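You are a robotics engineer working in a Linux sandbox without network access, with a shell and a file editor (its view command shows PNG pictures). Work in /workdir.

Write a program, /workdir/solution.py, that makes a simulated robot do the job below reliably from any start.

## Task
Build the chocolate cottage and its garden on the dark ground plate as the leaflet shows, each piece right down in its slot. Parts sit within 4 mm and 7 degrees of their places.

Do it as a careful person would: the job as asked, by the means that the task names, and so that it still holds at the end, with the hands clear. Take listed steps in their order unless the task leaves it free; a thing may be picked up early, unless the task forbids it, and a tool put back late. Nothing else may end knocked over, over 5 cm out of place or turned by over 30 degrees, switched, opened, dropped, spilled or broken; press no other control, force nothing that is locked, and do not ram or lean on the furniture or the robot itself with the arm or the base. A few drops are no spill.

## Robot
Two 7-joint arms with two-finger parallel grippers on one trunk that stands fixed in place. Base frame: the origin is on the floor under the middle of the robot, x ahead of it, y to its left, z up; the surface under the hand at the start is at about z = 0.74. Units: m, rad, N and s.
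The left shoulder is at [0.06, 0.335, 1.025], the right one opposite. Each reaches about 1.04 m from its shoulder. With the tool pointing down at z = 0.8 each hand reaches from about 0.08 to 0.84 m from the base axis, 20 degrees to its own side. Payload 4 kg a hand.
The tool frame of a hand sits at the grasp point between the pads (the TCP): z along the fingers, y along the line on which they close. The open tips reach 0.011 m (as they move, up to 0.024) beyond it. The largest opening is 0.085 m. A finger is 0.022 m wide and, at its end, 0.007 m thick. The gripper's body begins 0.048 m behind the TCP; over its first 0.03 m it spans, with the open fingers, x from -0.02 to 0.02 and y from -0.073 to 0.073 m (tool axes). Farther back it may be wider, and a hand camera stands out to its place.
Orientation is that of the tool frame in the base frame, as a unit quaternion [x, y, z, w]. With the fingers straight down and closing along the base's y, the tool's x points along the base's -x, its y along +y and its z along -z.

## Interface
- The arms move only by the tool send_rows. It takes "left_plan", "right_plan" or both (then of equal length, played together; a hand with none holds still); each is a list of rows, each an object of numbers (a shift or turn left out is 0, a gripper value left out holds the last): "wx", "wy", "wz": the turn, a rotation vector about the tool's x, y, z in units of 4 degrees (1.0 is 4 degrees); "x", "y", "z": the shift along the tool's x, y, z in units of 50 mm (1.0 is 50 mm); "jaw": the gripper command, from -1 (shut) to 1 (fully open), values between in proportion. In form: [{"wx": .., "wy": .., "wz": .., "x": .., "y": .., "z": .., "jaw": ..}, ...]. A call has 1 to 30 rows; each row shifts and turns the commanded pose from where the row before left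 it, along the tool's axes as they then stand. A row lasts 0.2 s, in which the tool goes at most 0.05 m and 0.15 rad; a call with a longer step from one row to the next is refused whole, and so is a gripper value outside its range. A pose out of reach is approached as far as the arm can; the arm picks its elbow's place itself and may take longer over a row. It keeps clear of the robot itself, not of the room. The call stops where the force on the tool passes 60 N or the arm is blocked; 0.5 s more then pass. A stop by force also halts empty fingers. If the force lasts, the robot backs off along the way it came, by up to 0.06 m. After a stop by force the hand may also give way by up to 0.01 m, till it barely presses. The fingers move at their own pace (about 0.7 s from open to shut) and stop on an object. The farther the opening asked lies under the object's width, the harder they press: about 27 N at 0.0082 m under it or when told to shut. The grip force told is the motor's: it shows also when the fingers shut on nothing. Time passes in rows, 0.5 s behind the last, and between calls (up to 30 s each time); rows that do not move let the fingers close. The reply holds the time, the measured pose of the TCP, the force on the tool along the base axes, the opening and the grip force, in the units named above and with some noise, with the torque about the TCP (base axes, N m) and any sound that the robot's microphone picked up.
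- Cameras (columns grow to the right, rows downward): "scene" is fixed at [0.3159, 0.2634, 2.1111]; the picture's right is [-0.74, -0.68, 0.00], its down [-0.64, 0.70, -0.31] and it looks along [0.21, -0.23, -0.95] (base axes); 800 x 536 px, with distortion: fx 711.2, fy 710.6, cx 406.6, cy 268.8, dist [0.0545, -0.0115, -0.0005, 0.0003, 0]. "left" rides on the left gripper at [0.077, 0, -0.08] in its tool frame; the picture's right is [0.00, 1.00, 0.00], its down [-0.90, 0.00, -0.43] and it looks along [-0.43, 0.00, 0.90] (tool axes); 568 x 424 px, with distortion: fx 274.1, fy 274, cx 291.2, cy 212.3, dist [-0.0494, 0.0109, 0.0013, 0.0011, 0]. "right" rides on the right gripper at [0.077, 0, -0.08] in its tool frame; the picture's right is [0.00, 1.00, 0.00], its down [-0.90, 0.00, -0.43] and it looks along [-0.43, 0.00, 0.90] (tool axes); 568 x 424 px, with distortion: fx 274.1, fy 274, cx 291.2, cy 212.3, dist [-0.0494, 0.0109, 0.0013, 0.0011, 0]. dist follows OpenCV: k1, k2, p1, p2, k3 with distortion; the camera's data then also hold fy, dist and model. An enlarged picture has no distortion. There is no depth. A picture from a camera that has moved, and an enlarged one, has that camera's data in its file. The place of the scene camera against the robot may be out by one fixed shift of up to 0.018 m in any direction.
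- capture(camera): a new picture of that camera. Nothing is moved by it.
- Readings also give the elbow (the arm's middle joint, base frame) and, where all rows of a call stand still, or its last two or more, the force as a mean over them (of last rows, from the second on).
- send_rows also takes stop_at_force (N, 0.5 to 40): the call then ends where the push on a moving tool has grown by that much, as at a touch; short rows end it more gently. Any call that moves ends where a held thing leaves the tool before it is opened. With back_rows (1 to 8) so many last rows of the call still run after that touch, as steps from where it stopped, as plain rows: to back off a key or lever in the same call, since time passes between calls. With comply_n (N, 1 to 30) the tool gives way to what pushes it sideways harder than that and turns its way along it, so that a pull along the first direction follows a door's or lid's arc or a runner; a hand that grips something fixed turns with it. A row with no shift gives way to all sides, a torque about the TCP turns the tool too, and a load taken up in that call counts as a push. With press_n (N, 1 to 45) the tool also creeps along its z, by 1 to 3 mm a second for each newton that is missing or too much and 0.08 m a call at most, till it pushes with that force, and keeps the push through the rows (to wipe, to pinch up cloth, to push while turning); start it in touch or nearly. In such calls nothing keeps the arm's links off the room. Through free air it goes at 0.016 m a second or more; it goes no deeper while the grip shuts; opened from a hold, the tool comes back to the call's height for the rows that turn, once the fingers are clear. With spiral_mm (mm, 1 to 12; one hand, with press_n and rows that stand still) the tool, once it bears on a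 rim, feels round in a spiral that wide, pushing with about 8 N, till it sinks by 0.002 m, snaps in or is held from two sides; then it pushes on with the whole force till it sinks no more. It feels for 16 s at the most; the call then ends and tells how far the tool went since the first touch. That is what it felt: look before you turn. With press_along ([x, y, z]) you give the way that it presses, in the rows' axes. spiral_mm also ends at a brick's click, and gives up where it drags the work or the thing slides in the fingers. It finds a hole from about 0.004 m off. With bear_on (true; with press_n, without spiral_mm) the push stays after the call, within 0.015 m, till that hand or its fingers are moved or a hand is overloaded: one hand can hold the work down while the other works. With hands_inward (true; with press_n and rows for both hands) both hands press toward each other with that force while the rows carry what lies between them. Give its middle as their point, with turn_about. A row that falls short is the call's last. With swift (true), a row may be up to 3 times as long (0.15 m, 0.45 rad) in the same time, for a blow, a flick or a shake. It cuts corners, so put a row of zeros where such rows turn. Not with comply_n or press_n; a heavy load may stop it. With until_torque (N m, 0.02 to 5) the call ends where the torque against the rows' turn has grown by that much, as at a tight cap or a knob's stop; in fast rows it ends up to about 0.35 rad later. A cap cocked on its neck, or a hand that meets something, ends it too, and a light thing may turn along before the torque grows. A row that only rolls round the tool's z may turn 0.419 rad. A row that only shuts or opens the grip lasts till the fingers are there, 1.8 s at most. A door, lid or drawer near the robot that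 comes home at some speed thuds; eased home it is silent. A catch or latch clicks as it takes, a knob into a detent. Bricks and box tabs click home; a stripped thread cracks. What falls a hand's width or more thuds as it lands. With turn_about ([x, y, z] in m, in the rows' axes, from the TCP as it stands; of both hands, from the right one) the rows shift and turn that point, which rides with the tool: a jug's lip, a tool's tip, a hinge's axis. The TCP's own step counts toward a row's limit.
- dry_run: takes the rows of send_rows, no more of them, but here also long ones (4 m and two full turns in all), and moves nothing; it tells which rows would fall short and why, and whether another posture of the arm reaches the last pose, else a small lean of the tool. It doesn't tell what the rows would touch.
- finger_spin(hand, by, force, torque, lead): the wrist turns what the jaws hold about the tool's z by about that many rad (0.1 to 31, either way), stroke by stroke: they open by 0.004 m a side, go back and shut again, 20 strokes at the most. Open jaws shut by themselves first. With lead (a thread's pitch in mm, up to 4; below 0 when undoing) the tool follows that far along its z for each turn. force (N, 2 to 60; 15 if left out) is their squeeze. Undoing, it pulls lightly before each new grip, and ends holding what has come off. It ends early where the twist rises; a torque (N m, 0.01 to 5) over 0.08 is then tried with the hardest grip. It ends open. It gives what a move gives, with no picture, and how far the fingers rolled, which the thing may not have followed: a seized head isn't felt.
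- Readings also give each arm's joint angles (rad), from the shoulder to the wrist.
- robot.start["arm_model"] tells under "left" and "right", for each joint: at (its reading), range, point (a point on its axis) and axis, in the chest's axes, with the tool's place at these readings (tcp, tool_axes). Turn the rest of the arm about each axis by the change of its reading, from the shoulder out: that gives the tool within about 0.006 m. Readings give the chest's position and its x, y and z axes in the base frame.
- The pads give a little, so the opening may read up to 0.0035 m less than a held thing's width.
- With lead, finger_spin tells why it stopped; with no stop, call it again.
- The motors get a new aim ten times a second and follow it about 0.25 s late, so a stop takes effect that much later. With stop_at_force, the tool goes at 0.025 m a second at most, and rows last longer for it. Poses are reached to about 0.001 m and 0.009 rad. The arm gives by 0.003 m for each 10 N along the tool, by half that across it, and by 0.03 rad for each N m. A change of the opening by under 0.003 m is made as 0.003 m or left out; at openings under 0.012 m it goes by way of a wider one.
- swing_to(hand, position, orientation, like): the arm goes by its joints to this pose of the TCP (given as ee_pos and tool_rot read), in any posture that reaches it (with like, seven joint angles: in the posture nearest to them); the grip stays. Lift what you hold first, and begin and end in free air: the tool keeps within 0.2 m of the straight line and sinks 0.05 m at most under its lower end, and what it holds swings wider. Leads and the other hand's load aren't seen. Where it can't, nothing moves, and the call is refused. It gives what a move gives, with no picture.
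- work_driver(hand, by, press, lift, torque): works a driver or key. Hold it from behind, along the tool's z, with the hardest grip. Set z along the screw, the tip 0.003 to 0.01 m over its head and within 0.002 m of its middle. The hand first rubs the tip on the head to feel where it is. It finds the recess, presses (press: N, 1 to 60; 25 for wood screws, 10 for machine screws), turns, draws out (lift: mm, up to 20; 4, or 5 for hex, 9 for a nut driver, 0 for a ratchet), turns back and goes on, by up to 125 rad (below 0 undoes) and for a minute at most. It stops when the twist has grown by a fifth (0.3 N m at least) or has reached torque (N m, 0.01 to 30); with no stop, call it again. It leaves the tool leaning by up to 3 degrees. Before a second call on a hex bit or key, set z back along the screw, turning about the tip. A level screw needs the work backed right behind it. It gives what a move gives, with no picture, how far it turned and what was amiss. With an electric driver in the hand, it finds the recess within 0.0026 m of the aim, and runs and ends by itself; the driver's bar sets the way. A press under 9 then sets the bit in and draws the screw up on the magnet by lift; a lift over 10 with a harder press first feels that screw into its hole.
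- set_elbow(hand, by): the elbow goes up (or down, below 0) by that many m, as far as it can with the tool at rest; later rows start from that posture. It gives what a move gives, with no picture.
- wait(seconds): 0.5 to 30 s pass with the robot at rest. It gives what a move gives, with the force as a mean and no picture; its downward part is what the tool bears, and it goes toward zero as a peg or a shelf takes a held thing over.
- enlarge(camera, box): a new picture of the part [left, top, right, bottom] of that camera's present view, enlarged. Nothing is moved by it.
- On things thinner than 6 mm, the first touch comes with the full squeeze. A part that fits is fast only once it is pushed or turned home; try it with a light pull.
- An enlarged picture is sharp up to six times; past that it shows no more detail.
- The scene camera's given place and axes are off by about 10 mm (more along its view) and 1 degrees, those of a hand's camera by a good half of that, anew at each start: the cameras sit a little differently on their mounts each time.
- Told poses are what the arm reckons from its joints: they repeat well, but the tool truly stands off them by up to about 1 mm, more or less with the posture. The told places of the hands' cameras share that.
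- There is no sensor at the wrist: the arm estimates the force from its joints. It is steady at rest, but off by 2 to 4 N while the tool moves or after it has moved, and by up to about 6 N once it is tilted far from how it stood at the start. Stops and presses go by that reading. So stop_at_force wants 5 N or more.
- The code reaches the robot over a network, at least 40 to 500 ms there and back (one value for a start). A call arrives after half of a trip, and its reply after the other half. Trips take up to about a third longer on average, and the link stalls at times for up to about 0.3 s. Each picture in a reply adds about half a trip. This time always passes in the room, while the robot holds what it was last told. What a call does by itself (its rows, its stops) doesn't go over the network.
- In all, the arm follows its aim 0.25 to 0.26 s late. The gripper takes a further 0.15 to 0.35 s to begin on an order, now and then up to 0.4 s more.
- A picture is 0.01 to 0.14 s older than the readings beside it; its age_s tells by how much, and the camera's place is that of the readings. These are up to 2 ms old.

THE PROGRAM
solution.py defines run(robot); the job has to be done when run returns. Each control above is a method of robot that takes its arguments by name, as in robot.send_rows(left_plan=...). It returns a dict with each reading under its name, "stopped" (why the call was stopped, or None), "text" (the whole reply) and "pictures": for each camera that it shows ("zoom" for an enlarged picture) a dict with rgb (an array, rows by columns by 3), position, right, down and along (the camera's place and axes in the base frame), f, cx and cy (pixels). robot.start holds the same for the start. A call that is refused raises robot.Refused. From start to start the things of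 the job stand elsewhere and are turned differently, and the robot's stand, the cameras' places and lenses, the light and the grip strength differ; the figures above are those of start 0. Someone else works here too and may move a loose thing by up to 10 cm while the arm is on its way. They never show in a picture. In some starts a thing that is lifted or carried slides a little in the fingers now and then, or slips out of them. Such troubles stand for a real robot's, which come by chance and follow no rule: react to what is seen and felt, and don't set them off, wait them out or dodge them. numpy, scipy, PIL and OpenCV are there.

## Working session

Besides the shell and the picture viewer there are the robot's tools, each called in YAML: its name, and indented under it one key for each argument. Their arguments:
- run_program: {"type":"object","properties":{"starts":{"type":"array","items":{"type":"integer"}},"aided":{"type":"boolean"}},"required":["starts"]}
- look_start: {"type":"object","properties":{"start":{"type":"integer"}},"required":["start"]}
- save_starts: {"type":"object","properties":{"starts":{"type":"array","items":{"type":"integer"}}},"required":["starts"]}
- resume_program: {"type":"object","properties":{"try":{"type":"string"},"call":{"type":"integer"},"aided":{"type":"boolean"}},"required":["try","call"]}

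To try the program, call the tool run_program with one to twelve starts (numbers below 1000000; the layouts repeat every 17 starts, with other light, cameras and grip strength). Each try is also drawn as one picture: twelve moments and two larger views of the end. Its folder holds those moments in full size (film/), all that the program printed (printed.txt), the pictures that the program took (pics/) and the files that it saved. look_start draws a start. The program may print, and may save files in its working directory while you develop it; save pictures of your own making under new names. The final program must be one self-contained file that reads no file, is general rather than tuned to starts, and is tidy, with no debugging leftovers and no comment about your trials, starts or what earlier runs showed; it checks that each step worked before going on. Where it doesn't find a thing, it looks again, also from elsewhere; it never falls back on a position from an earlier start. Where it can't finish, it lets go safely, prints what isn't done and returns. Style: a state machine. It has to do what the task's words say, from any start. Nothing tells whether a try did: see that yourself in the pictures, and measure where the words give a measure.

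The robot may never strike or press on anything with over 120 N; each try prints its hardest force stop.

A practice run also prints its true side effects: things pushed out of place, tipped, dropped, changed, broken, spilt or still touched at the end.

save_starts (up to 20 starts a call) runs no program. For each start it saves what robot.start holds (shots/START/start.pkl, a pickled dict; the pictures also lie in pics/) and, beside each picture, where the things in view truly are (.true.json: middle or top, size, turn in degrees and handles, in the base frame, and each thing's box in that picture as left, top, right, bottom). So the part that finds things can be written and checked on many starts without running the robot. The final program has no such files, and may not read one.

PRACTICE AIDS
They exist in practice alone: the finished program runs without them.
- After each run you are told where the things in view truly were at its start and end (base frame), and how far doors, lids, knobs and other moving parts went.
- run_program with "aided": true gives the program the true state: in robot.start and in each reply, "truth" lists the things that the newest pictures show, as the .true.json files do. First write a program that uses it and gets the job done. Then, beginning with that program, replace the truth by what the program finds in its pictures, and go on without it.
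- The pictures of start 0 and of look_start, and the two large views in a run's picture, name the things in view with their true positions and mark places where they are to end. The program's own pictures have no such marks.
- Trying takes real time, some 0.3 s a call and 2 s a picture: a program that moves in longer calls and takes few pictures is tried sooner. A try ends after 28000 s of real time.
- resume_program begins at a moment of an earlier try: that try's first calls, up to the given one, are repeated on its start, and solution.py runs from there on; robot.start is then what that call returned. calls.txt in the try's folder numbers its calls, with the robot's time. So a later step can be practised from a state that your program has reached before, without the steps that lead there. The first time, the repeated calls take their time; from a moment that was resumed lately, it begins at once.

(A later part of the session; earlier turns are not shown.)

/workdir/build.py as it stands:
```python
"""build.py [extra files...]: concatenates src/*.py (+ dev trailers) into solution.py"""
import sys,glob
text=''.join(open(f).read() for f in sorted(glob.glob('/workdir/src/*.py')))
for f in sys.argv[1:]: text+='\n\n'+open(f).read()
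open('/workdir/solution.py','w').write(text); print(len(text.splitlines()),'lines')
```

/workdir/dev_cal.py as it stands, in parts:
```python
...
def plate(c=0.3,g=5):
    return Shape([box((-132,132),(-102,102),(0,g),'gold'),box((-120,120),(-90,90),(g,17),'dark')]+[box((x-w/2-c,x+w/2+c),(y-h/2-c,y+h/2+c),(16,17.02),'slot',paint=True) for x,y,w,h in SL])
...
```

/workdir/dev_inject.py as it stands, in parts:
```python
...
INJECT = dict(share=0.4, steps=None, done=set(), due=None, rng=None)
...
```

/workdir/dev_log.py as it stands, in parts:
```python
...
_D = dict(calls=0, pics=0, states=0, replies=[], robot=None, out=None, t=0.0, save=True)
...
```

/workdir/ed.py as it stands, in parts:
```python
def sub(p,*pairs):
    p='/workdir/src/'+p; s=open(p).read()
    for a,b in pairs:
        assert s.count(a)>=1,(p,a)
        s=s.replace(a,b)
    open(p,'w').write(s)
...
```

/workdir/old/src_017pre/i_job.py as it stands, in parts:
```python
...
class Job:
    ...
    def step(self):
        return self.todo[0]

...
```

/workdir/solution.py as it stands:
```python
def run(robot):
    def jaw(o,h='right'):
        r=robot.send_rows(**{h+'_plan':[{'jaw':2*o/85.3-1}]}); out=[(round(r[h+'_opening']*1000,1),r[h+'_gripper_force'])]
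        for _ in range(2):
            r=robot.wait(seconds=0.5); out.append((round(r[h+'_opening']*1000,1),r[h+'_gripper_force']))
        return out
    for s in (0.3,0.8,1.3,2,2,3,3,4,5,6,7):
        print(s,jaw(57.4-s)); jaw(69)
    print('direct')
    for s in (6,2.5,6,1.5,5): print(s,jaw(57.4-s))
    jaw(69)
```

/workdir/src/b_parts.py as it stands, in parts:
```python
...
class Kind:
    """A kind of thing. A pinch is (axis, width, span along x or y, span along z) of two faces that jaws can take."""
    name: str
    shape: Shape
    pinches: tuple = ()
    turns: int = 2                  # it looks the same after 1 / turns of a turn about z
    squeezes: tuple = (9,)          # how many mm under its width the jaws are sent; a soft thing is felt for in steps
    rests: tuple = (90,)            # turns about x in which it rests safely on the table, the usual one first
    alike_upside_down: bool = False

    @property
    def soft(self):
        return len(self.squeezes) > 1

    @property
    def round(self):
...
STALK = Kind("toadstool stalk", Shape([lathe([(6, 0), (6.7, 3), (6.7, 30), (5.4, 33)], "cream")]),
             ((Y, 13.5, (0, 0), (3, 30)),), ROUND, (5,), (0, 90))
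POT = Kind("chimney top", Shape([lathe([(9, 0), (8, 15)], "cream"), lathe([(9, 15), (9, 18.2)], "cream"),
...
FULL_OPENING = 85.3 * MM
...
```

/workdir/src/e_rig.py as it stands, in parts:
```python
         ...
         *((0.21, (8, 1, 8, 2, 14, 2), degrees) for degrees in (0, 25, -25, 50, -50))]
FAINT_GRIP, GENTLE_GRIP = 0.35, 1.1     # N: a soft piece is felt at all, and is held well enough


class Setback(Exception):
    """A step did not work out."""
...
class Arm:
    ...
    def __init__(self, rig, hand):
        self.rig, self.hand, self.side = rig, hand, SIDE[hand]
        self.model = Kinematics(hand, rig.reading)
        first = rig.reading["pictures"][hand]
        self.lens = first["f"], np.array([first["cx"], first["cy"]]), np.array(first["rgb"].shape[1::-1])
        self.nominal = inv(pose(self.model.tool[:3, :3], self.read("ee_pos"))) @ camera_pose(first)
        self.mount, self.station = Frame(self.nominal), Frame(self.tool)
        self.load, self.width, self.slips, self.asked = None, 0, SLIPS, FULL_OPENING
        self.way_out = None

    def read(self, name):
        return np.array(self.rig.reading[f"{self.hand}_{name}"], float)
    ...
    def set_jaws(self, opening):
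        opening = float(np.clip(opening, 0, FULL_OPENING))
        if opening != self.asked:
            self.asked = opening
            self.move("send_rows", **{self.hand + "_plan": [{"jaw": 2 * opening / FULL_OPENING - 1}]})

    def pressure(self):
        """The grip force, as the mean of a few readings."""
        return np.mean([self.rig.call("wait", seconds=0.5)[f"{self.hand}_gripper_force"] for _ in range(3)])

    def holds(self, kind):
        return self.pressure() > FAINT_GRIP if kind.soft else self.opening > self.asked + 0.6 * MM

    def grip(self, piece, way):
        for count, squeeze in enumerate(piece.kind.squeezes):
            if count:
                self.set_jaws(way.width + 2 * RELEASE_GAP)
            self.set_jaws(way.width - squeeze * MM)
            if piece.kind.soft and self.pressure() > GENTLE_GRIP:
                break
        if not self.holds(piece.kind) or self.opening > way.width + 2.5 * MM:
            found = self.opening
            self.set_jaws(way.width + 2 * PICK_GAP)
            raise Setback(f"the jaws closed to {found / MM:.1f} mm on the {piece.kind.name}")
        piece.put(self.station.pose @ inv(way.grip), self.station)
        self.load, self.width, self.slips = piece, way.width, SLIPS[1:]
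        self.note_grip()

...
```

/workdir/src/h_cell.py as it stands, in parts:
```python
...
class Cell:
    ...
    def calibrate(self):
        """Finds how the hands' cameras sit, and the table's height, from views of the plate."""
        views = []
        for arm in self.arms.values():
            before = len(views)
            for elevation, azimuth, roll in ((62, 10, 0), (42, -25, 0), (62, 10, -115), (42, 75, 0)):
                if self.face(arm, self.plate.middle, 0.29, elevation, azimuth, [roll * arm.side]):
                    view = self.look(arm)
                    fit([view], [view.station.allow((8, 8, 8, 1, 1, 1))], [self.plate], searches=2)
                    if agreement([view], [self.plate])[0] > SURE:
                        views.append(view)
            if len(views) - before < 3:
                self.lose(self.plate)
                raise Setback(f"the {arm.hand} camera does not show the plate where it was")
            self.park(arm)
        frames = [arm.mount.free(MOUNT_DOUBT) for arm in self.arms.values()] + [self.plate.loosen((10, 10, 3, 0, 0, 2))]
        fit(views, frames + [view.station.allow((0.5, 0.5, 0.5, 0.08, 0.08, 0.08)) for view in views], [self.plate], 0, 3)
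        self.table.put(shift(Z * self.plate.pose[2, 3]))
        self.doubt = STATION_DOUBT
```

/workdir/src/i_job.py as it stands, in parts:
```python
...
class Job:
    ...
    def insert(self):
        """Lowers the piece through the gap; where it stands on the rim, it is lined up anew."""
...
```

```bash
cd /workdir && cat src/f_plan.py src/f_plan2.py
```

```text
# ---------------------------------------------------------------- planning grips

PICK_GAP, RELEASE_GAP = 6 * MM, 3.5 * MM       # between each open jaw and the part
LEAST_ROOMS = (1.2 * MM, 0.3 * MM, -0.4 * MM)  # between the hand and other things, as far as need drives it
AMPLE_ROOM = 6 * MM
ACROSS = 0.17                                  # farther than this past the middle, a hand is on the other arm's side


@dataclass
class Grips:
    """Poses of the tool in a part's frame, with the part's width between the jaws and a cost for each."""
    tools: np.ndarray
    widths: np.ndarray
    costs: np.ndarray


def pinch_grips(kind, axis, width, across, along):
    """Every way to lay the pads on one pair of faces: from all sides, and from shallow to deep."""
    plane = pose(np.c_[X, Z, -Y], (0, 0, kind.shape.middle[2])) if axis is Z else pose(np.c_[np.cross(axis, Z), axis, Z])
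    u, v = (np.linspace(a, b, round((b - a) / 1.5) + 1) * MM for a, b in (across, along))
    patch = np.array(list(product(u, [0], v)))
    patch = patch[kind.shape.distance(apply(plane, patch + Y * (width / 2 - 1.2) * MM), MM) <= 0.01 * MM]
    centre = apply(inv(plane), kind.shape.middle)
    enough = min(0.3 * len(patch), 110) if len(u) > 1 else min(0.9 * len(patch), 9)
    found = []
    for degrees in range(0, 360, 15):
        facing = turn(Y, degrees)
        x, _, z = apply(inv(facing), patch).T
        grid = np.array(list(product(np.arange(x.min() - 8 * MM, x.max() + 9 * MM, (4 if len(u) > 1 else 2) * MM),
                                     np.arange(z.min() + 2 * MM, z.max() + 20 * MM, 1.5 * MM))))
        aside, depth = np.abs(x - grid[:, :1]), grid[:, 1:] - z
        under = (aside < 11 * MM) & (depth > 0)
        hold = np.clip(np.minimum(11 * MM - aside, depth) / (3 * MM), 0, 1).sum(1) / enough
        deepest = np.where(aside < 13 * MM, depth, 0).max(1)
        for (gx, gz), share, inside, deep in zip(*(v[(hold > 0.22) & (deepest < 26 * MM)] for v in (grid, hold, under, deepest))):
            lever = np.linalg.norm((patch[inside].mean(0) - centre) * ((40, 0, 40) if kind.soft else (18, 0, 2.4)))
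            shallow = 0.6 * max(1 - deep / (22 * MM), 0)
            cost = 3 * max(1 - share, 0) ** 2 + lever + shallow + 0.5 * (kind.pinches[0][0] is not axis)
            tool = plane @ facing @ shift((gx, 0, gz - tip_reach(width * MM)))
            found += [(tool, width * MM, cost), (tool @ turn(Z, 180), width * MM, cost)]
    return found


@lru_cache(maxsize=None)
def grips_of(kind):
    return Grips(*map(np.array, zip(*[grip for pinch in kind.pinches for grip in pinch_grips(kind, *pinch)])))


@dataclass
class Way:
    """How a hand visits a part: it hovers above it, and when empty it comes and goes by way of a step back."""
    part: np.ndarray
    grip: np.ndarray
    width: float
    back: float
    rise: float
    posture: np.ndarray

    def tool(self, kind, part):
        """The tool's pose for the part as it now stands."""
        return kind.nearest(part, self.part) @ self.grip


class Visit:
    """What it costs one arm to take a part at a pose, or leave it there, for each grip; worked out as needed."""

    def __init__(self, arm, kind, grips, part, things, gap_, rise, least):
        self.model, self.kind, self.grips, self.things = arm.model, kind, grips, things
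        self.gap, self.rise, self.least = gap_, rise, least
        self.parts, self.ways = part @ kind.symmetries, {}
        self.tools = tools = self.parts[None] @ grips.tools[:, None]
        spare = np.minimum(self.model.spare_reach(tools), self.model.spare_reach(raised(tools, rise)))
        along = tools[..., :3, 2]
        outward = unit((part[:3, 3] - self.model.shoulder) * (1, 1, 0))
        costs = 0.35 * (np.arccos(np.clip(-along[..., 2], -1, 1)) / (45 * DEG)) ** 2 + 1.5 * np.maximum(-tools[..., 2, 0], 0)
        costs += 2 * np.maximum(1 - spare / 0.06, 0) ** 2 + np.maximum(-along @ outward, 0)
        costs += 0.3 * np.maximum(self.model.side * along[..., 1], 0) + 0.1 * (1 - tools[..., :3, 0] @ outward)
        costs += 5 * max(-self.model.side * part[1, 3] - ACROSS, 0)
        self.costs = np.where((spare > 0.008 + 3 * least) & (along[..., 2] < 0.05), costs, np.inf)
        self.best = self.costs.min(1)

    def way(self, g):
        return self.ways.get((g, self.costs[g].argmin()))

    def refine(self, g):
        """Tests the most promising turn of the part for grip g, and rules out all that would fail likewise."""
        s = self.costs[g].argmin()
        if self.way(g) or not np.isfinite(self.costs[g, s]):
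            return
        tool, width = self.tools[g, s], self.grips.widths[g]
        room, back, failures = self._room(tool, width)
        tracks = [] if failures else self.model.postures([raised(tool, self.rise), raised(tool, self.rise / 2), tool])
        if tracks:
            self.ways[g, s] = Way(self.parts[s], self.grips.tools[g], width, back, self.rise, tracks[0][1][0])
            extra = 1.6 * (1 - room / AMPLE_ROOM) ** 2 + tracks[0][0] + 3 * back
            self.costs[g] += [extra if k == s else 0 if (g, k) in self.ways else min(extra, 0.6) for k in range(len(self.parts))]
        else:
            self.costs[g, s] = np.inf
            rest = np.isfinite(self.costs) & (self.grips.widths == width)[:, None]
            failures = failures or [lambda tools: np.abs(tools - tool).max((1, 2)) < 0.01]
            self.costs[rest] += np.where(np.all([fails(self.tools[rest]) for fails in failures], axis=0), np.inf, 0)
        self.best = self.costs.min(1)

    def _room(self, tool, width):
        """The hand's room and its step back; or else tests for the tool poses that fail as this one does."""
        wide, room = width + 2 * self.gap, AMPLE_ROOM
        for opening, heights in ((wide, (0,)), (width, (0, 8, 20, 40))):
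            spare, fails = self._sweep(tool, opening, [(0, h * MM) for h in heights], self.things, self.least)
            room = min(room, spare)
            if room <= self.least:
                return room, 0, [fails]
        exits, everything = [], self.things + [Thing(self.kind.shape, self.parts[0])]
        for back in (0, 0.035):
            moves = [(back * k / 3, 0) for k in (1, 2, 3) if back] + [(back, h * MM) for h in (8, 16, 26, 40, 70)]
            least = self.least if back else max(self.least, min(room - MM, 2.5 * MM))
            spare, fails = self._sweep(tool, wide, moves, everything, least)
            if spare > least:
                return min(room, spare + 2.5 * MM), back, []
            exits.append(fails)
        return room, 0, exits

    @staticmethod
    def _sweep(tool, opening, moves, things, least):
        def moved(tools, back, height):
            return raised(tools @ shift(-back * Z), height)

        points = hand_at(opening).skin
        cloud = swept(points, [moved(tool, *move) for move in moves])
        room = distances(cloud.reshape(-1, 3), things, AMPLE_ROOM).reshape(len(moves), -1)
        worst = room.min(1).argmin()
        hitting = np.argsort(room[worst])[:(room[worst] <= least).sum() or 1]
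        witnesses = points[hitting[::len(hitting) // 3 + 1]]
        return room.min(), lambda tools: clearance(witnesses, moved(tools, *moves[worst]), things, AMPLE_ROOM) <= least


def serves(visits, g):
    """Whether grip g, once tested, serves each of the visits."""
    for visit in visits:
        visit.refine(g)
        if not visit.way(g):
            return False
    return True


def least_cost(grips, visits):
    """No grip serves all the visits at less."""
    return (grips.costs + sum(visit.best for visit in visits)).min()


def cheapest_grip(costs, visits, patience=600):
    """The grip that serves all the visits at about the least cost, with that cost."""
    tested = []
    for count in range(patience):
        totals = costs + sum(visit.best for visit in visits)
        g = totals.argmin()
        if not np.isfinite(totals[g]) or (tested and min(tested)[0] < totals[g] + 0.02 * len(tested) + count / 300):
            break
        if serves(visits, g):
            tested.append((costs[g] + sum(visit.best[g] for visit in visits), g))
    return min(tested, default=(np.inf, None))


PASS_BACK = 0.07        # how far from its grip a hand waits in a hand-over


def hands_fit(kind, grips, widths, least=4 * MM):
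    """Whether each hand can come and go, open, while the other one holds the part."""
    for hand, other in OTHER.items():
        path = [grips[hand] @ shift(-Z * back * MM) for back in (0, 12, 25, 45)]
        wide = hand_at(widths[hand] + 2 * PICK_GAP).skin
        if (clearance(wide, path, [Thing(hand_at(widths[other]), grips[other])], 6 * MM).min() < least
                or clearance(wide, path, [Thing(kind.shape, np.eye(4))], 3 * MM).min() < least / 2):
            return False
    return True


@dataclass
class Meeting:
    """The part's pose in a hand-over, the grips on it, and for each arm its postures while it waits and while it grips."""
    cost: float
    part: np.ndarray
    grips: dict
    postures: dict


def meeting(kind, grips, widths, near, arms, relief):
    """Where both hands are at ease with these grips, near those postures, and low over a place where a fall does little harm."""
    left, right = grips["left"], grips["right"]
    apart = unit(left[:3, 2] - right[:3, 2])
    between = pose(aimed(apart, left[:3, 2] + right[:3, 2] + 0.01 * left[:3, 0]), (left[:3, 3] + right[:3, 3]) / 2)
    places = np.array(list(product(np.arange(0.53, 0.72, 0.045), np.arange(-0.16, 0.17, 0.04), range(-60, 300, 30))))
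    parts = np.array([pose(aimed(-Y, spin(Y * dip * DEG) @ X), (x, y, 0)) for x, y, dip in places]) @ inv(between)
    points = [swept(hand_at(FULL_OPENING).corners[::3], [grip, grip @ shift(-PASS_BACK * Z)]).reshape(-1, 3) for grip in grips.values()]
    points += [apply(grip, sway(kind.shape, inv(grip), widths[hand])) for hand, grip in grips.items()]
    parts[:, 2, 3] += CARRY_ROOM + 0.01 - relief.room(swept(np.vstack(points), parts))
    middles = apply(parts, kind.shape.middle)
    costs = relief.harm(middles) + 3 * (middles[:, 2] - relief.level) + 2 * np.abs(middles[:, 1])
    for hand, arm in arms.items():
        tools = parts @ grips[hand]
        costs += 0.2 * Rotation.from_matrix(arm.model.forward(near[hand])[0][0, :3, :3].T @ tools[:, :3, :3]).magnitude()
        costs += np.where(arm.model.spare_reach(tools) > 0.04, np.maximum(-tools[:, 0, 2], 0), np.inf)
    tried = np.zeros(len(costs))
    for _ in range(14):
        k, postures, strains = (costs + tried).argmin(), {}, 0
        for hand, arm in arms.items() if np.isfinite(costs[k]) else ():
            tracks = arm.model.postures([parts[k] @ grips[hand] @ shift(-PASS_BACK * Z), parts[k] @ grips[hand]])
            tracks = [(strain + 0.15 * np.abs(track[0] - near[hand]).max(), track) for strain, track in tracks if strain < 1.5]
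            if not tracks:
                break
            strain, postures[hand] = min(tracks, key=lambda entry: entry[0])
            strains += strain
        if len(postures) == 2:
            return Meeting((costs[k] + strains) / 2, parts[k], grips, postures)
        tried += 2 * np.exp(-(((places - places[k]) / (0.08, 0.15, 30)) ** 2).sum(1))
    return None


def cheapest_pass(arms, giver, given, give_visits, taking, relief, patience=500):
    """The cheapest way to hand the part over so that the other hand can make its visit: cost, both grips, meeting."""
    kind, taken, taker = taking.kind, taking.grips, OTHER[giver]
    crossed = kind.turns % 4 == 0
    offered = turn(Z, 90 * crossed) @ given.tools

    def costs():
        return given.costs + sum(visit.best for visit in give_visits), taken.costs + taking.best

    rows, columns = (np.nonzero(np.isfinite(v))[0] for v in costs())
    rows, columns = (np.random.default_rng(0).permutation(v)[:1500] for v in (rows, columns))
    pairs = 1 + offered[rows, :3, 2] @ taken.tools[columns, :3, 2].T
    pairs = np.where(pairs < 1.55, 0.8 * np.maximum(pairs - 0.7, 0), np.inf)
    for depth, apart in [(15, 30), (-10, 48), (-60, 95)][2 * (crossed and taken.widths[0] > 0.03):]:
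        here, there = (apply(T, Z * depth * MM) for T in (offered[rows], taken.tools[columns]))
        pairs[cdist(here, there) < apart * MM] = np.inf
    for _ in range(patience if pairs.size else 0):
        giving, taking_costs = costs()
        totals = pairs + giving[rows, None] + taking_costs[columns]
        i, j = np.unravel_index(totals.argmin(), totals.shape)
        g, t = rows[i], columns[j]
        if not np.isfinite(totals[i, j]):
            break
        tested = all(visit.way(g) for visit in give_visits) and taking.way(t)
        if not (serves(give_visits, g) and serves([taking], t) and tested):
            continue
        grips, widths = {giver: offered[g], taker: taken.tools[t]}, {giver: given.widths[g], taker: taken.widths[t]}
        near = {giver: give_visits[0].way(g).posture if give_visits else arms[giver].joints, taker: taking.way(t).posture}
        fitting = hands_fit(kind, grips, widths)
        place = fitting and meeting(kind, grips, widths, near, arms, relief)
        if place:
            return totals[i, j] + place.cost, g, t, place
        alike = [np.abs(T - T[k]).max((1, 2)) < (0.05 if fitting else 3.5 * MM) for T, k in ((offered[rows], i), (taken.tools[columns], j))]
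        pairs[np.ix_(*alike)] = np.inf
    return np.inf, None, None, None


# ---------------------------------------------------------------- planning a piece's way

GOOD_COST, PASS_COST, RELAY_COST, GUESS_COST = 2.3, 1.8, 1.0, 10


@dataclass
class Plan:
    """Which hand takes a piece and how, where it is handed over if at all, and how it is set in its seat or on the table."""
    cost: float
    piece: Thing
    picker: Arm
    pick: Way
    placer: Arm
    place: Way
    meeting: Meeting = None
    relayed: bool = False


def cheapest(plans):
    return min(filter(None, plans), key=lambda plan: plan.cost, default=None)


def price(plan):
    return plan.cost if plan else np.inf


class Planner:
    """Finds how a piece gets to a seat. A start is an arm, the grips open to it, and the visit it has to make first, if any."""

    def __init__(self, cell, piece, seat, least):
        self.cell, self.piece, self.seat, self.least = cell, piece, seat, least
        self.grips, self.others = grips_of(piece.kind), [thing for thing in cell.things if thing is not piece]
        self.relief = Relief(self.others, cell.plate, cell.level)
        self.placing = {arm: self.visit(arm, self.grips, seat) for arm in cell.arms.values()}

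    def plan(self):
        """By one hand, by way of the table or by a hand-over, whichever costs least; None if nothing serves."""
        starts = [(arm, Grips(inv(self.piece.local)[None], np.array([arm.width]), np.zeros(1)), [])
                  for arm in self.placing if arm.load is self.piece] or self.starts(self.piece.pose)
        best = cheapest(self.direct(*start, self.seat) for start in starts)
        picking = min(cheapest_grip(grips.costs, visits)[0] for _, grips, visits in starts)
        placing = min(cheapest_grip(self.grips.costs, [visit])[0] for visit in self.placing.values())
        if price(best) > picking + placing + PASS_COST + 0.7:
            best = cheapest([best] + [self.passed(*start) for start in starts])
        if price(best) > picking + placing + RELAY_COST + 1.5:
            best = cheapest([best, self.relayed(starts, placing, price(best))])
        return best

    def visit(self, arm, grips, part):
        corners, seated = apply(part, self.piece.shape.corners), part is self.seat
        tops = [thing.corners[:, 2].max() for thing in self.others if np.linalg.norm(thing.middle - part[:3, 3]) < 0.14]
        rise = max(max(tops, default=0) + 0.02 - corners[:, 2].min(), 0.04 if seated else 0.07)
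        things = self.others + [self.cell.table, self.cell.backdrop(corners)]
        least = self.least if grips is self.grips else min(self.least, 0)
        return Visit(arm, self.piece.kind, grips, part, things, RELEASE_GAP if seated else PICK_GAP, rise, least)

    def starts(self, part):
        return [(arm, self.grips, [self.visit(arm, self.grips, part)]) for arm in self.placing]

    def direct(self, arm, grips, picking, goal):
        leaving = self.placing[arm] if picking and goal is self.seat else self.visit(arm, grips, goal)
        cost, g = cheapest_grip(grips.costs, picking + [leaving])
        return None if g is None else Plan(cost, self.piece, arm, picking[0].way(g) if picking else None, arm, leaving.way(g))

    def passed(self, arm, grips, picking):
        taker = self.cell.other(arm)
        cost, g, t, place = cheapest_pass(self.cell.arms, arm.hand, grips, picking, self.placing[taker], self.relief)
        return place and Plan(cost + PASS_COST, self.piece, arm, picking[0].way(g) if picking else None,
                              taker, self.placing[taker].way(t), place)

    def depots(self):
        """Poses in which the piece may rest on free parts of the table, each with the cost of its place."""
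        kind, level = self.piece.kind, self.cell.level
        spots = np.array(list(product(np.arange(0.5, 0.8, 0.01), np.arange(-0.55, 0.55, 0.01), [level + 4 * MM])))
        costs = self.relief.harm(spots) + 3 * np.maximum(np.abs(spots[:, 1]) - 0.12, 0) + 3 * np.maximum(spots[:, 0] - 0.68, 0)
        ranks = costs + 30 * (0.06 - distances(spots, self.others, 0.06))
        for _ in range(5):
            k = ranks.argmin()
            ranks[np.linalg.norm(spots - spots[k], axis=1) < 0.06] = np.inf
            for rest in kind.rests:
                for heading in np.arange(0, 360 / (1 + kind.alike_upside_down if rest % 180 else kind.turns), 20):
                    depot = kind.levelled(shift(spots[k] * (1, 1, 0)) @ kind.resting(rest, heading, level))
                    distance, angle = gap(kind.nearest(depot, self.piece.pose), self.piece.pose)
                    if (distance > 0.03 or angle > 0.7) and clearance(kind.shape.skin, depot, self.others, 0.01)[0] > 6 * MM:
                        yield costs[k], depot

    def relayed(self, starts, placing, budget):
        """The cheapest plan that sets the piece down where it can be gripped anew, counting the way on from there."""
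        options, best = [], None
        for harm, depot in self.depots():
            again = self.starts(depot)
            guess = GUESS_COST + placing + min(least_cost(grips, picking) for _, grips, picking in again)
            onward = min(guess, *(least_cost(grips, picking + [self.placing[arm]]) for arm, grips, picking in again))
            for arm, grips, picking in starts:
                first = least_cost(grips, picking + [self.visit(arm, grips, depot)])
                options.append((RELAY_COST + harm + first + onward, harm, guess, depot, (arm, grips, picking)))
        for count, (bound, harm, guess, depot, start) in enumerate(sorted(options, key=lambda option: option[0])[:60]):
            if bound + 0.05 * count >= min(budget, price(best)):
                break
            plan = self.direct(*start, depot)
            if plan:
                onward = cheapest(self.direct(*again, self.seat) for again in self.starts(depot))
                plan.cost, plan.relayed = plan.cost + RELAY_COST + harm + min(price(onward), guess), True
                best = cheapest([best, plan])
        return best
```

```bash
cd /workdir && export OMP_NUM_THREADS=1; cat ed.py; grep -n "squeezes" src/*.py dev_*.py; python3 - <<'E'
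import sys; sys.path.insert(0,'/workdir')
from ed import *
sub('src/b_parts.py','''    squeezes: tuple = (9,)          # how many mm under its width the jaws are sent; a soft thing is felt for in steps
''','''    squeezes: tuple = ()            # a soft thing is felt for in steps: the jaws are sent so many mm under its width
''')
sub('src/b_parts.py','return len(self.squeezes) > 1','return bool(self.squeezes)')
sub('src/b_parts.py','ROUND, (5,), (0, 90))','ROUND, rests=(0, 90))')
sub('src/e_rig.py','''FAINT_GRIP, GENTLE_GRIP = 0.35, 1.1     # N: a soft piece is felt at all, and is held well enough
''','''FAINT_GRIP, GENTLE_GRIP = 0.35, 1.1     # N: a soft piece is felt at all, and is held well enough
FIRM_GRIP = 18                          # N: two such grips together do not yet dent chocolate
FULL_SQUEEZE = 8.2                      # so many mm under a thing's width, the jaws press with all their strength
''')
sub('src/e_rig.py','''        self.way_out = None

    def read''','''        self.way_out, self.firm_squeeze = None, FULL_SQUEEZE

    def read''')
sub('src/e_rig.py','''    def holds(self, kind):''','''    def gauge_jaws(self):
        """Shuts the empty jaws to learn their strength."""
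        self.set_jaws(0)
        self.firm_squeeze = FULL_SQUEEZE * FIRM_GRIP / max(self.pressure(), FIRM_GRIP)
        self.set_jaws(FULL_OPENING)

    def holds(self, kind):''')
sub('src/e_rig.py','enumerate(piece.kind.squeezes):','enumerate(piece.kind.squeezes or [self.firm_squeeze]):')
sub('src/h_cell.py','''        for arm in self.arms.values():
            before = len(views)
''','''        for arm in self.arms.values():
            arm.gauge_jaws()
            before = len(views)
''')
sub('src/h_cell.py','''"""Finds how the hands' cameras sit, and the table's height, from views of the plate."""''','''"""Finds how strong the jaws are, and from views of the plate how the cameras sit and how high the table is."""''')
E
python3 sm.py '018_start26' | cut -c1-260 | head -n 60
```

```text
def sub(p,*pairs):
    p='/workdir/src/'+p; s=open(p).read()
    for a,b in pairs:
        assert s.count(a)>=1,(p,a)
        s=s.replace(a,b)
    open(p,'w').write(s)
def between(p,a,b,new):
    p='/workdir/src/'+p; s=open(p).read(); i=s.index(a); j=s.index(b,i) if b else len(s); open(p,'w').write(s[:i]+new+s[j:])
src/b_parts.py:97:    squeezes: tuple = (9,)          # how many mm under its width the jaws are sent; a soft thing is felt for in steps
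src/b_parts.py:103:        return len(self.squeezes) > 1
src/e_rig.py:162:        for count, squeeze in enumerate(piece.kind.squeezes):
# 018_start26
 1SURVEY
2 back gable t116: 1.2 l w8 45 0 131 -> l w8 45 0 40  2.6 | 43/1.4 A 11/0.4 I -1/0.7 SEAT[ 0.09 -0.01 -0.29 -0.07 -0.01 0.15]
10 front gable t172: 0.8 l w8 30 0 131 -> l w8 30 0 116  0.7 | 112/1.5 A 11/0.8 11/0.9 I -0/0.2 SEAT[ 0.01 -0.04 -0.25 0.06 -0.06 0.1 ]
18 right wall t250: 2.4 l w8 30 0 83 -> l w8 30 0 116  7.3 | 117/4.0 A 67/0.6 I 61/0.8 A 62/0.4 I 55/0.2 A 56/0.6 I 10/0.2 A I -0/0.2 SEAT[ 0.1 0.15 -0.09 0.03 0.05 0.03]
32 left wall t345: 1.3 l w8 30 0 72 -> l w8 30 0 116  2.1 | 129/3.1 A 67/0.3 I 61/0.9 A 62/0.6 I 56/0.5 A 55/0.6 I 12/1.4 A 12/1.2 12/0.5 I* -0/0.4 SEAT[-0.09 0.18 -0.02 -0.02 -0. 0.03]
46 chimney t440: 1.5 l w20 45 0 72 -> l w20 45 0 116  4.0 | 117/0.3 A 11/0.4 I 0/0.5 SEAT[-0.18 0.01 -0.11 0.07 0.2 0.05]
54 door t512: 2.3 l w26 15 0 70 -> l w26 15 0 131  4.3 | 131/0.8 A 12/0.4 I -0/0.1 SEAT[ 0. -0.13 0.01 0.04 0. 0.5 ]
62 right roof t577: 1.6 r w57 15 0 111 -> r w57 42 35 72  2.0 |* !!65 SETBACK the left arm was stopped: stopped (right hand): the held thing left the tool; the commanded pose is no 66RECOVER
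67 right roof t606: 68SURVEY
69 right roof t680: 1.4 r w57 15 0 111 -> r w57 42 35 72  1.3 | 85/2.8 A 16/0.8 I 1/0.5 SEAT[-0.43 0.03 0.1 -0.02 -0.06 -0.16]
77 left roof t747: 7.5 r w57 30 0 70 -> r w57 30 0 70 RELAY [ 560. -160.] 7.1 |* !!79 SETBACK the roof slipped out of the right hand 80RECOVER
81 left roof t778: 82SURVEY
83 left roof t852: 7.5 r w57 30 0 70 -> r w57 30 0 70 RELAY [ 560. -160.] 7.1 | 86SET_DOWN
87 left roof t913: 4.4 l w57 0 0 70 -> l w57 40 0 72  2.4 | 118/1.3 A 17/0.9 I 0/1.4 SEAT[ 0.21 -0.09 0.15 0. -0.17 -0.11]
95 chimney top t983: 2.1 l w17 45 0 70 -> l w17 45 0 40  6.1 | 40/1.0 A 14/0.5 I -2/0.1 SEAT[ 0.16 -0.21 0.15 -0. -0.03 0.01]
103 wafer roll t1089: 3.1 r w11 15 0 70 -> r w11 15 0 40  3.5 | 42/3.0 A 13/0.6 I 4/0.6 SEAT[-0.14 0.23 0.12 -0.02 -0.08 -0. ]
111 toadstool stalk t1171: 2.0 r w14 30 0 70 -> r w14 30 0 139  9.1 | 138/1.6 A 12/0.7 I 1/0.7 SEAT[ 0.26 -0.03 0.09 0.01 0.02 0.02]
119 lower tree half t1254: 3.8 r w6 45 0 121 -> l w6 45 0 128 MEET [665. 116. 794.] 3.4 | 128/2.2 A 12/0.8 12/0.8 I -1/1.4 SEAT[-0.02 0.39 -0.53 0.64 -0.02 0.39]
128 toadstool hat t1373: 4.8 l w36 45 0 70 -> l w36 45 35 114  4.6 | 114/1.7 A 10/1.2 I -1/1.8 SEAT[-0. 0.01 0.06 0.02 -0.02 -0. ]
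136 upper tree half t1484: 2.4 r w6 15 0 70 -> r w6 15 0 128  1.7 | 127/2.9 A 90/0.5 I 47/0.8 A 47/0.8 46/0.4 I 11/0.2 A I -0/0.5 SEAT[-0.16 0.13 -0.19 0.03 0.04 0.19]
148 middle fence t1581: 1.2 r w46 0 0 70 -> r w46 0 0 121  3.3 | 120/2.2 A 11/1.4 12/0.8 I 0/0.6 SEAT[ 0. -0.22 0.01 0.05 0.06 -0.03]
156 left fence t1646: 0.7 r w6 15 0 70 -> r w6 15 0 121  3.0 | 121/1.0 A 12/1.1 11/0.8 I 0/0.9 SEAT[ 0.19 0.03 0.12 -0.03 0.07 0.1 ]
164 right fence t1714: 1.0 r w6 15 0 70 -> r w6 15 0 131  5.6 | 130/1.7 A 12/1.0 12/0.5 I 0/0.3 SEAT[ 0.03 0.19 0.21 0. 0.11 -0. ]
172  t1789: 173INSPECTTraceback (most recent call last):
  File "<stdin>", line 3, in <module>
  File "/workdir/ed.py", line 2, in sub
    p='/workdir/src/'+p; s=open(p).read()
                           ~~~~^^^
FileNotFoundError: [Errno 2] No such file or directory: '/workdir/src/src/b_parts.py'
```

```bash
cd /workdir && export OMP_NUM_THREADS=1; cp -r src old/src_018; python3 - <<'E'
import sys; sys.path.insert(0,'/workdir')
from ed import *
sub('b_parts.py',('''    squeezes: tuple = (9,)          # how many mm under its width the jaws are sent; a soft thing is felt for in steps
''','''    squeezes: tuple = ()            # a soft thing is felt for in steps: the jaws are sent so many mm under its width
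'''),('return len(self.squeezes) > 1','return bool(self.squeezes)'),('ROUND, (5,), (0, 90))','ROUND, rests=(0, 90))'))
sub('e_rig.py',('''FAINT_GRIP, GENTLE_GRIP = 0.35, 1.1     # N: a soft piece is felt at all, and is held well enough
''','''FAINT_GRIP, GENTLE_GRIP = 0.35, 1.1     # N: a soft piece is felt at all, and is held well enough
FIRM_GRIP = 18                          # N: two such grips together do not yet dent chocolate
FULL_SQUEEZE = 8.2                      # so many mm under a thing's width, the jaws press with all their strength
'''),('''        self.way_out = None

    def read''','''        self.way_out, self.firm_squeeze = None, FULL_SQUEEZE

    def read'''),('''    def holds(self, kind):''','''    def gauge_jaws(self):
        """Shuts the empty jaws to learn their strength."""
        self.set_jaws(0)
        self.firm_squeeze = FULL_SQUEEZE * FIRM_GRIP / max(self.pressure(), FIRM_GRIP)
        self.set_jaws(FULL_OPENING)

    def holds(self, kind):'''),('enumerate(piece.kind.squeezes):','enumerate(piece.kind.squeezes or [self.firm_squeeze]):'))
sub('h_cell.py',('''        for arm in self.arms.values():
            before = len(views)
''','''        for arm in self.arms.values():
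            arm.gauge_jaws()
            before = len(views)
'''),('''"""Finds how the hands' cameras sit, and the table's height, from views of the plate."""''','''"""Finds how strong the jaws are, and from views of the plate how the cameras sit and how high the table is."""'''))
E
cat dev_inject.py; cat /tmp/stop.py; cat dev_drop2.py; cat dev_drop.py; tail -n 8 /tmp/drop2.txt
```

```text
# ---- development trailer: lets pieces fall on purpose, to practise the recovery
INJECT = dict(share=0.4, steps=None, done=set(), due=None, rng=None)
_grip, _move = Arm.grip, Arm.move
def _inj_grip(self, piece, way):
    INJECT["due"] = None
    _grip(self, piece, way)
    rng = INJECT["rng"] = INJECT["rng"] or np.random.default_rng(int(abs(self.rig.robot.start["pictures"]["left"]["f"]) * 1e4) if "left" in self.rig.robot.start.get("pictures", {}) else 1)
    name = _D["job"].step.name
    if name not in INJECT["done"] and (name in INJECT["steps"] if INJECT["steps"] else rng.random() < INJECT["share"]):
        INJECT["due"] = int(rng.integers(1, 6))
    INJECT["done"].add(name)
def _inj_move(self, control, **a):
    r = _move(self, control, **a)
    rows = a.get(self.hand + "_plan", [{}])
    if self.load and INJECT["due"] and "jaw" not in rows[0] and _D["job"].state in (State.PICK, State.CARRY, State.HAND_OVER, State.SET_DOWN):
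        INJECT["due"] -= 1
        if not INJECT["due"]:
            log("  INJECT", _pose_text(self.load))
            way = INJECT["rng"].normal(0, 0.12, 3) * (1, 1, 0) * (self.load.corners[:, 2].min() > 0.8) + Z * 0.1
            x, y, z = map(float, self.tool[:3, :3].T @ way)
            self.rig.call("send_rows", **{self.hand + "_plan": [dict(x=x, y=y, z=z, jaw=min(1, 2 * (self.width + 0.008) / FULL_OPENING - 1))] * 4})
            self.rig.call("wait", seconds=1)
            self.asked = -1; held, self.load = self.load, None
            self.set_jaws(FULL_OPENING); self.go(raised(self.tool, 0.05)); self.load = held; self.stand_at(self.tool)
            raise Setback(f"the {held.kind.name} was let fall")
    return r
Arm.grip, Arm.move = _inj_grip, _inj_move
STOP_AT = lambda job: job.tries > 12 or len(job.todo) < 14
INJECT["steps"] = ["front gable", "right wall"]
"""dev_drop2.py seed part parts [cases]: plans for the simulated drops"""
import sys; B=sys.argv[1:]
exec(open('/workdir/dev_drop.py').read().split("if __name__=='__main__':\n    rng")[0])
cases=pickle.load(open(f'/tmp/drops{B[0]}.pkl','rb'))
only=list(map(int,B[3:]))
for n,(s,k,where,T,E) in enumerate(cases):
    if n%int(B[2])!=int(B[1]) or only and n not in only: continue
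    job,piece=state_at(s,k); cell=job.cell; piece.put(piece.kind.levelled(E)); cell.strays.add(piece); t=time.process_time(); out=[]
    at=piece.middle*1000-(0,0,740)
    if at[2]<-10: print(n,'floor'); continue
    for _ in range(4):
        try: job.choose()
        except Setback: out.append('NONE'); break
        p=job.plan; out.append(f"{p.cost:.1f} {p.picker.hand[0]} {d(p.pick)} {p.placer.hand[0]} {d(p.place)}{' RELAY' if p.relayed else ''}")
        if not p.relayed: break
        piece.put(p.place.part)
    print(n,s,job.step.name,at,'tilt %.0f'%np.degrees(np.arccos(E[2,2])),' | '.join(out),'cpu %.0f'%(time.process_time()-t),flush=True)
"""dev_drop.py seed count: simulates drops of my own models along straight carries; saves cases (layout, step, pose)"""
import sys,pickle,os
A=sys.argv[1:]; sys.argv=['x']
exec(open('/workdir/dev_plan2.py').read().split("if __name__=='__main__':")[0])
import mujoco
def state_at(s,k):
    job=fresh(s); cell=job.cell
    for st in job.steps[:k]:
        piece=min([x for x in cell.things if x.kind is st.kind and x.parent is not cell.plate],key=lambda x:x.middle[0])
        piece.put(cell.plate.pose@st.seat,cell.plate)
    job.step=job.steps[k]
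    piece=min([x for x in cell.things if x.kind is job.step.kind and x.parent is not cell.plate],key=lambda x:x.middle[0])
    return job,piece
def simulate(cell,piece,T,v,w):
    assets=[];geoms=[]
    def mesh(P):
        n=f'm{len(assets)}'; assets.append(f'<mesh name="{n}" vertex="{" ".join("%.5f"%x for x in P.ravel())}"/>'); return n
    for t in cell.things:
        if t is not piece and np.linalg.norm(t.middle-T[:3,3])<0.45:
            geoms+=[f'<geom type="mesh" mesh="{mesh(apply(t.pose,s.points))}"/>' for s in t.shape.bulk]
    own=''.join(f'<geom type="mesh" mesh="{mesh(s.points)}" density="1200"/>' for s in piece.shape.bulk)
    ex=cell.plate.middle[0]-0.22; q=Rotation.from_matrix(T[:3,:3]).as_quat()[[3,0,1,2]]
    xml=f'''<mujoco><option timestep="0.001" cone="elliptic"><flag multiccd="enable"/></option><default><geom condim="6" friction="0.6 0.002 0.0002" solref="0.005 1"/></default><asset>{"".join(assets)}</asset><worldbody>
    <geom type="box" size="0.4 0.6 0.02" pos="{ex+0.4} 0 0.72"/><geom type="box" size="0.01 0.2 0.2" pos="{cell.plate.middle[0]+0.19} 0 0.9"/>{"".join(geoms)}
    <body pos="{" ".join(map(str,T[:3,3]))}" quat="{" ".join(map(str,q))}"><freejoint/>{own}</body></worldbody></mujoco>'''
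    m=mujoco.MjModel.from_xml_string(xml); d=mujoco.MjData(m); d.qvel[:3]=v; d.qvel[3:]=w
    mujoco.mj_step(m,d,2500)
    return pose(Rotation.from_quat(d.qpos[[4,5,6,3]]).as_matrix(),d.qpos[:3].copy())
if __name__=='__main__':
    rng=np.random.default_rng(int(A[0])); cases=[]
    for n in range(int(A[1])):
        s,k=int(rng.integers(17)),n%17; job,piece=state_at(s,k); cell=job.cell; seat=piece.kind.nearest(job.seat,piece.pose)
        def rise(part,root,least):
            around=[t for t in cell.things if t is not piece and np.linalg.norm(t.middle-part[:3,3])<0.14]+[root]
            return max(least,max(t.corners[:,2].max() for t in around)+0.02-apply(part,piece.shape.corners)[:,2].min())
        a,b=raised(piece.pose,rise(piece.pose,piece.chain[0],0.07)),raised(seat,rise(seat,cell.plate,0.04))
        if rng.random()<0.4: where='lift'; T=blend(raised(piece.pose,0.03),a,rng.random()); v=Z*0.1
        else:
            where='way'; T=blend(a,b,rng.random()); T=raised(T,max(0,0.88-apply(T,piece.shape.corners)[:,2].min())); v=unit(b[:3,3]-a[:3,3])*0.12
        T=T@shift(piece.shape.middle)@twist(np.r_[0,0,0,rng.normal(0,0.1,3)])@shift(-piece.shape.middle)
        E=simulate(cell,piece,T,v+rng.normal(0,0.02,3),rng.normal(0,1.5,3)); cases.append((s,k,where,T,E))
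        m0,m1=apply(T,piece.shape.middle),apply(E,piece.shape.middle)
        print(s,job.step.name,where,'from',m0*1000,'moved %.0f'%(np.linalg.norm((m1-m0)[:2])*1000),'z %.0f'%(m1[2]*1000-740),'tilt %.0f'%np.degrees(np.arccos(E[2,2])),flush=True)
    pickle.dump(cases,open(f'/tmp/drops{A[0]}.pkl','wb'))
162 1 wafer roll [755.54 -73.98  49.96] tilt 121 NONE cpu 5
163 2 toadstool stalk [651.93 202.56  18.65] tilt 90 5.1 l w14 t0 b0 r w14 t15 b0 cpu 54
164 11 lower tree half [ 686.52 -330.68   10.46] tilt 99 6.7 r w28 t37 b0 l w6 t45 b0 cpu 10
165 2 toadstool hat [867.98 239.4    9.26] tilt 0 4.6 l w36 t45 b0 l w36 t45 b35 cpu 4
166 1 upper tree half [ 617.58 -366.75   31.43] tilt 81 9.1 r w28 t25 b0 l w6 t15 b0 cpu 6
167 11 middle fence [ 540.97 -293.71   30.5 ] tilt 0 1.3 r w46 t0 b0 r w46 t0 b0 cpu 3
168 2 left fence [603.86 -37.85  20.12] tilt 52 9.5 l w46 t21 b0 r w6 t30 b0 cpu 32
169 7 right fence [ 576.64 -234.14    3.  ] tilt 90 5.6 r w46 t45 b0 r w46 t45 b0 cpu 12
```

```bash
cd /workdir && cat src/g_route.py; cat dev_plan2.py
```

```text
# ---------------------------------------------------------------- ways through the air

CARRY_ROOM = 0.025      # between a carried piece, however it may come to hang, and what lies under it


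class Relief:
    """For each square centimetre of the bench, how high things stand near it and how much harm a fall there may do."""

    def __init__(self, things, plate, level):
        self.level, size = level, np.add(self.cells(BENCH[1]), 1)
        heights, crowd = np.full(size, level), np.zeros(size)
        for thing in things:
            points = apply(thing.pose, thing.shape.skin)
            np.maximum.at(heights, self.cells(points), points[:, 2])
            np.maximum.at(crowd, self.cells(points), bool(thing.kind.pinches) * (1 if thing.parent is plate else 0.3))
        front = min(thing.corners[:, 0].min() for thing in things if not thing.kind.pinches)
        ahead = BENCH[0, 0] + 0.01 * np.arange(size[0])[:, None]
        self.heights = maximum_filter(heights, 5)
        self.harms = gaussian_filter(maximum_filter(crowd, 5), 3) + 10 * np.maximum(ahead - 0.76, 0)
        self.harms += np.interp(ahead - front, (-0.12, -0.02, 0.03, 0.08, 0.13), (5, 3, 1, 0.25, 0))

    @staticmethod
    def cells(points):
        return tuple(np.rint((np.clip(points[..., k], *BENCH[:, k]) - BENCH[0, k]) / 0.01).astype(int) for k in (0, 1))

    def room(self, clouds):
        """How far each cloud of points stays above the things."""
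        return (clouds[..., 2] - self.heights[self.cells(clouds)]).min(-1)

    def harm(self, points):
        return self.harms[self.cells(points)]


class Router:
    """Ways for one arm that keep clear of the things and the other arm; swings keep above a floor as well."""

    LEDGES = ((0, 0), (0, 0.05), (0.05, 0.05), (0.02, 0.13), (0.11, 0.11))      # higher, and nearer to the shoulder

    def __init__(self, arm, other, things, floor):
        self.model, self.outline, self.envelope, self.floor = arm.model, arm.outline, arm.envelope, floor
        self.other = other.body
        self.things = things + self.other

    def line_is_clear(self, A, B):
        room = clearance(self.outline, [A] + line(A, B, 0.015, 0.08), self.things, 12 * MM)
        return room.min() > min(room[0], room[-1], 11 * MM) - MM

    def arms_are_apart(self, postures, tools, least=0.02):
        return (distances(self.model.bones(postures), self.other, 0.08).min() > 0.07
                and clearance(self.outline, tools, self.other, 0.03).min() > least)

    def is_high(self, cloud):
        return cloud[..., 2].min() > self.floor - 0.008

    def swing_is_clear(self, a, b):
        postures = np.linspace(a, b, 3 + int(np.abs(b - a).max() / 0.07))
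        tools = self.model.forward(postures)[0]
        places, cloud = tools[:, :3, 3], swept(self.envelope, tools)
        sinks = min(places[0, 2], places[-1, 2]) - places[:, 2].min()
        strays = cdist(places, np.linspace(places[0], places[-1], 20)).min(1).max()
        bulges = cloud[..., 0].max() - max(cloud[[0, -1], :, 0].max(), 0.8)
        return (sinks < 0.04 and strays < 0.17 and bulges < 0.025 and self.is_high(cloud)
                and cloud[..., 0].min() > 0.17 and self.arms_are_apart(postures, tools))

    def ledges(self, tool, posture):
        """Poses, with postures, in a straight line from this one, at which a swing may begin or end."""
        lack = max(self.floor - apply(tool, self.envelope)[:, 2].min(), 0)
        homeward, found = unit((self.model.shoulder - tool[:3, 3]) * (1, 1, 0)), []
        for higher, nearer in self.LEDGES:
            ledge = shift(Z * (lack + higher) + homeward * nearer) @ tool
            if not lack + higher + nearer:
                found.append((tool, posture))
            elif self.model.spare_reach(ledge) > 0.012 and self.line_is_clear(tool, ledge):
                found += [(ledge, q) for q in self.model.solve(ledge, posture)]
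        return found

    def swings(self, postures, halvings):
        """The postures by which the arm swings through these, where need be with a stop halfway; or None."""
        stops = []
        for a, b in zip(postures, postures[1:]):
            part = [b] if self.swing_is_clear(a, b) else None
            if halvings and not part:
                tools = self.model.forward([a, (a + b) / 2, b])[0]
                half = pose(tools[1, :3, :3], tools[::2, :3, 3].mean(0))
                half = raised(half, max(self.floor + 0.02 - apply(half, self.envelope)[:, 2].min(), 0))
                for q in self.model.solve(half, (a + b) / 2):
                    part = self.swings([a, q, b], halvings - 1) if np.isfinite(self.model.strain(q)[0]) else None
            if not part:
                return None
            stops += part
        return stops

    def route(self, tool, posture, goal, last, detour=False):
        """Legs of (pose, posture to swing to or None for a straight line); None where there is no way."""
        if np.abs(last - posture).max() < 0.35 and self.line_is_clear(tool, goal):
            return [(goal, None)]
        pairs = sorted(product(self.ledges(tool, posture), self.ledges(goal, last)),
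                       key=lambda pair: gap(tool, pair[0][0])[0] + gap(goal, pair[1][0])[0])
        for by_rest, halvings in [(False, 0), (False, 2), (True, 2)][2 * detour:]:
            for (out, a), (back, b) in pairs:
                stops = self.swings([a] + [self.model.rest((a[6] + b[6]) / 2)] * by_rest + [b], halvings)
                if stops:
                    swings = [(self.model.forward(q)[0][0], q) for q in stops[:-1]] + [(back, b)]
                    return [(out, None)] * (out is not tool) + swings + [(goal, None)] * (back is not goal)
        return None


class Carrier(Router):
    """Ways in short swings that keep a load low, and over places where a fall would do little harm."""

    def __init__(self, arm, other, things, floor, relief):
        super().__init__(arm, other, things, floor)
        self.relief, self.middle = relief, apply(arm.load.local, arm.load.shape.middle)

    def is_high(self, cloud):
        return self.relief.room(cloud).min() > CARRY_ROOM - 0.012

    def route(self, tool, posture, goal, last, detour=False):
        """The way ends above the goal where the load could touch something there, were it to slide."""
        start, end = apply(np.array([tool, goal]), self.middle)
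        count = 1 + detour + round(max(np.linalg.norm(end - start) / 0.13, np.abs(last - posture).max()))
        share = np.linspace(0, 1, 4 * count + 1)[:, None]
        seeds = posture + (last - posture) * share
        turned = self.model.forward(seeds)[0]
        bends = product(np.arange(-0.12, 0.13, 0.04), np.arange(-0.12, 0.13, 0.04), [0]) if count > 1 else [(0, 0, 0)]
        tracks = [start + (end - start) * share + 4 * share * (1 - share) * bend for bend in bends]
        tracks.sort(key=lambda track: self.relief.harm(track).mean() + 2 * np.linalg.norm(np.diff(track, axis=0), axis=1).sum())
        for track, extra in product(tracks[:20], (0, 0.04)):
            tools = turned.copy()
            tools[:, :3, 3] += track - apply(turned, self.middle)
            needed = tools[:, 2, 3] + CARRY_ROOM - self.relief.room(swept(self.envelope, tools))
            stops = tools[::4].copy()
            stops[:, 2, 3] = maximum_filter(needed, 9)[::4] + extra
            stops[[0, -1], 2, 3] = np.maximum(stops[[0, -1], 2, 3], tools[[0, -1], 2, 3])
            postures = self.model.solve(stops, seeds[::4])
            if (len(postures) == len(stops) and np.isfinite(self.model.strain(postures[1:])).all()
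                    and all(self.swing_is_clear(*ends) for ends in zip(postures, postures[1:]))):
                arrival = raised(goal, max(needed[-1] - goal[2, 3], 0))
                return ([(stops[0], None)] * bool(stops[0, 2, 3] > tool[2, 3] + 4 * MM) + list(zip(stops[1:], postures[1:]))
                        + [(arrival, None)] * bool(stops[-1, 2, 3] > arrival[2, 3] + MM))
        return None


def lookout(arm, focus, distance, elevation, azimuth, roll=0):
    """The tool pose from which the camera looks at the focus; the azimuth counts from the robot to the arm's side."""
    toward = turn(Z, -arm.side * azimuth) @ turn(Y, elevation) @ shift(-distance * X) @ pose(np.c_[Y, Z, X])
    return shift(focus) @ toward @ turn(Z, roll) @ inv(arm.mount.local)
"""dev_plan2.py layouts...: plans every step offline"""
import glob,pickle,time,sys
src=open('/workdir/dev_plan.py').read().split("if __name__")[0].replace('[abcef]_*','*'); exec(src)
def fresh(s):
    class Rb: start=globals()['start'](s)
    job=Job(Rb); cell=job.cell; W=[t for t in layout(s) if t.parent is None]
    for r in list(cell.missing):
        t=[w for w in W if w.kind is r.kind][0]; W.remove(t); r.put(t.pose); cell.missing.remove(r)
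    return job
def d(w): return "-" if w is None else "w%.0f t%.0f b%.0f"%(w.width/MM,np.degrees(np.arccos(-(w.part@w.grip)[2,2])),w.back/MM)
if __name__=='__main__':
  for s in map(int,sys.argv[1:]):
    job=fresh(s); cell=job.cell; out=[]
    while job.todo:
        st=job.todo[0]; t=time.process_time()
        try:
            job.choose(); p=job.plan; piece=p.piece
            out.append(f"{st.name[:9]}:{p.cost:.1f}{p.picker.hand[0]}{p.placer.hand[0] if p.meeting else '~' if p.relayed else ''}"+(str(np.round((p.meeting or p.place).part[:3,3]*1000)) if p.meeting or p.relayed else '')+(f'({time.process_time()-t:.0f}s)' if time.process_time()-t>10 else ''))
        except Setback as e:
            out.append(f'{st.name}:NONE'); piece=[x for x in cell.things if x.kind is st.kind and x.parent is not cell.plate][0]
        piece.put(cell.plate.pose@st.seat,cell.plate)
    print(s,' '.join(out),flush=True)
```

```bash
cd /workdir && cat > /tmp/stop.py <<'E'
STOP_AT = lambda job: job.tries > 12
INJECT["steps"] = ["chimney", "door", "right roof", "left roof", "chimney top", "wafer roll", "toadstool stalk", "lower tree half", "toadstool hat", "upper tree half", "middle fence", "left fence", "right fence"]
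_inj0 = Arm.grip
def _inj_grip2(self, piece, way):
    first = _D["job"].step.name not in INJECT["done"]
    _inj0(self, piece, way)
    if first and INJECT["rng"].random() > 0.4: INJECT["due"] = None
Arm.grip = _inj_grip2
E
python3 build.py dev_log.py dev_inject.py /tmp/stop.py
```

```text
2707 lines
```

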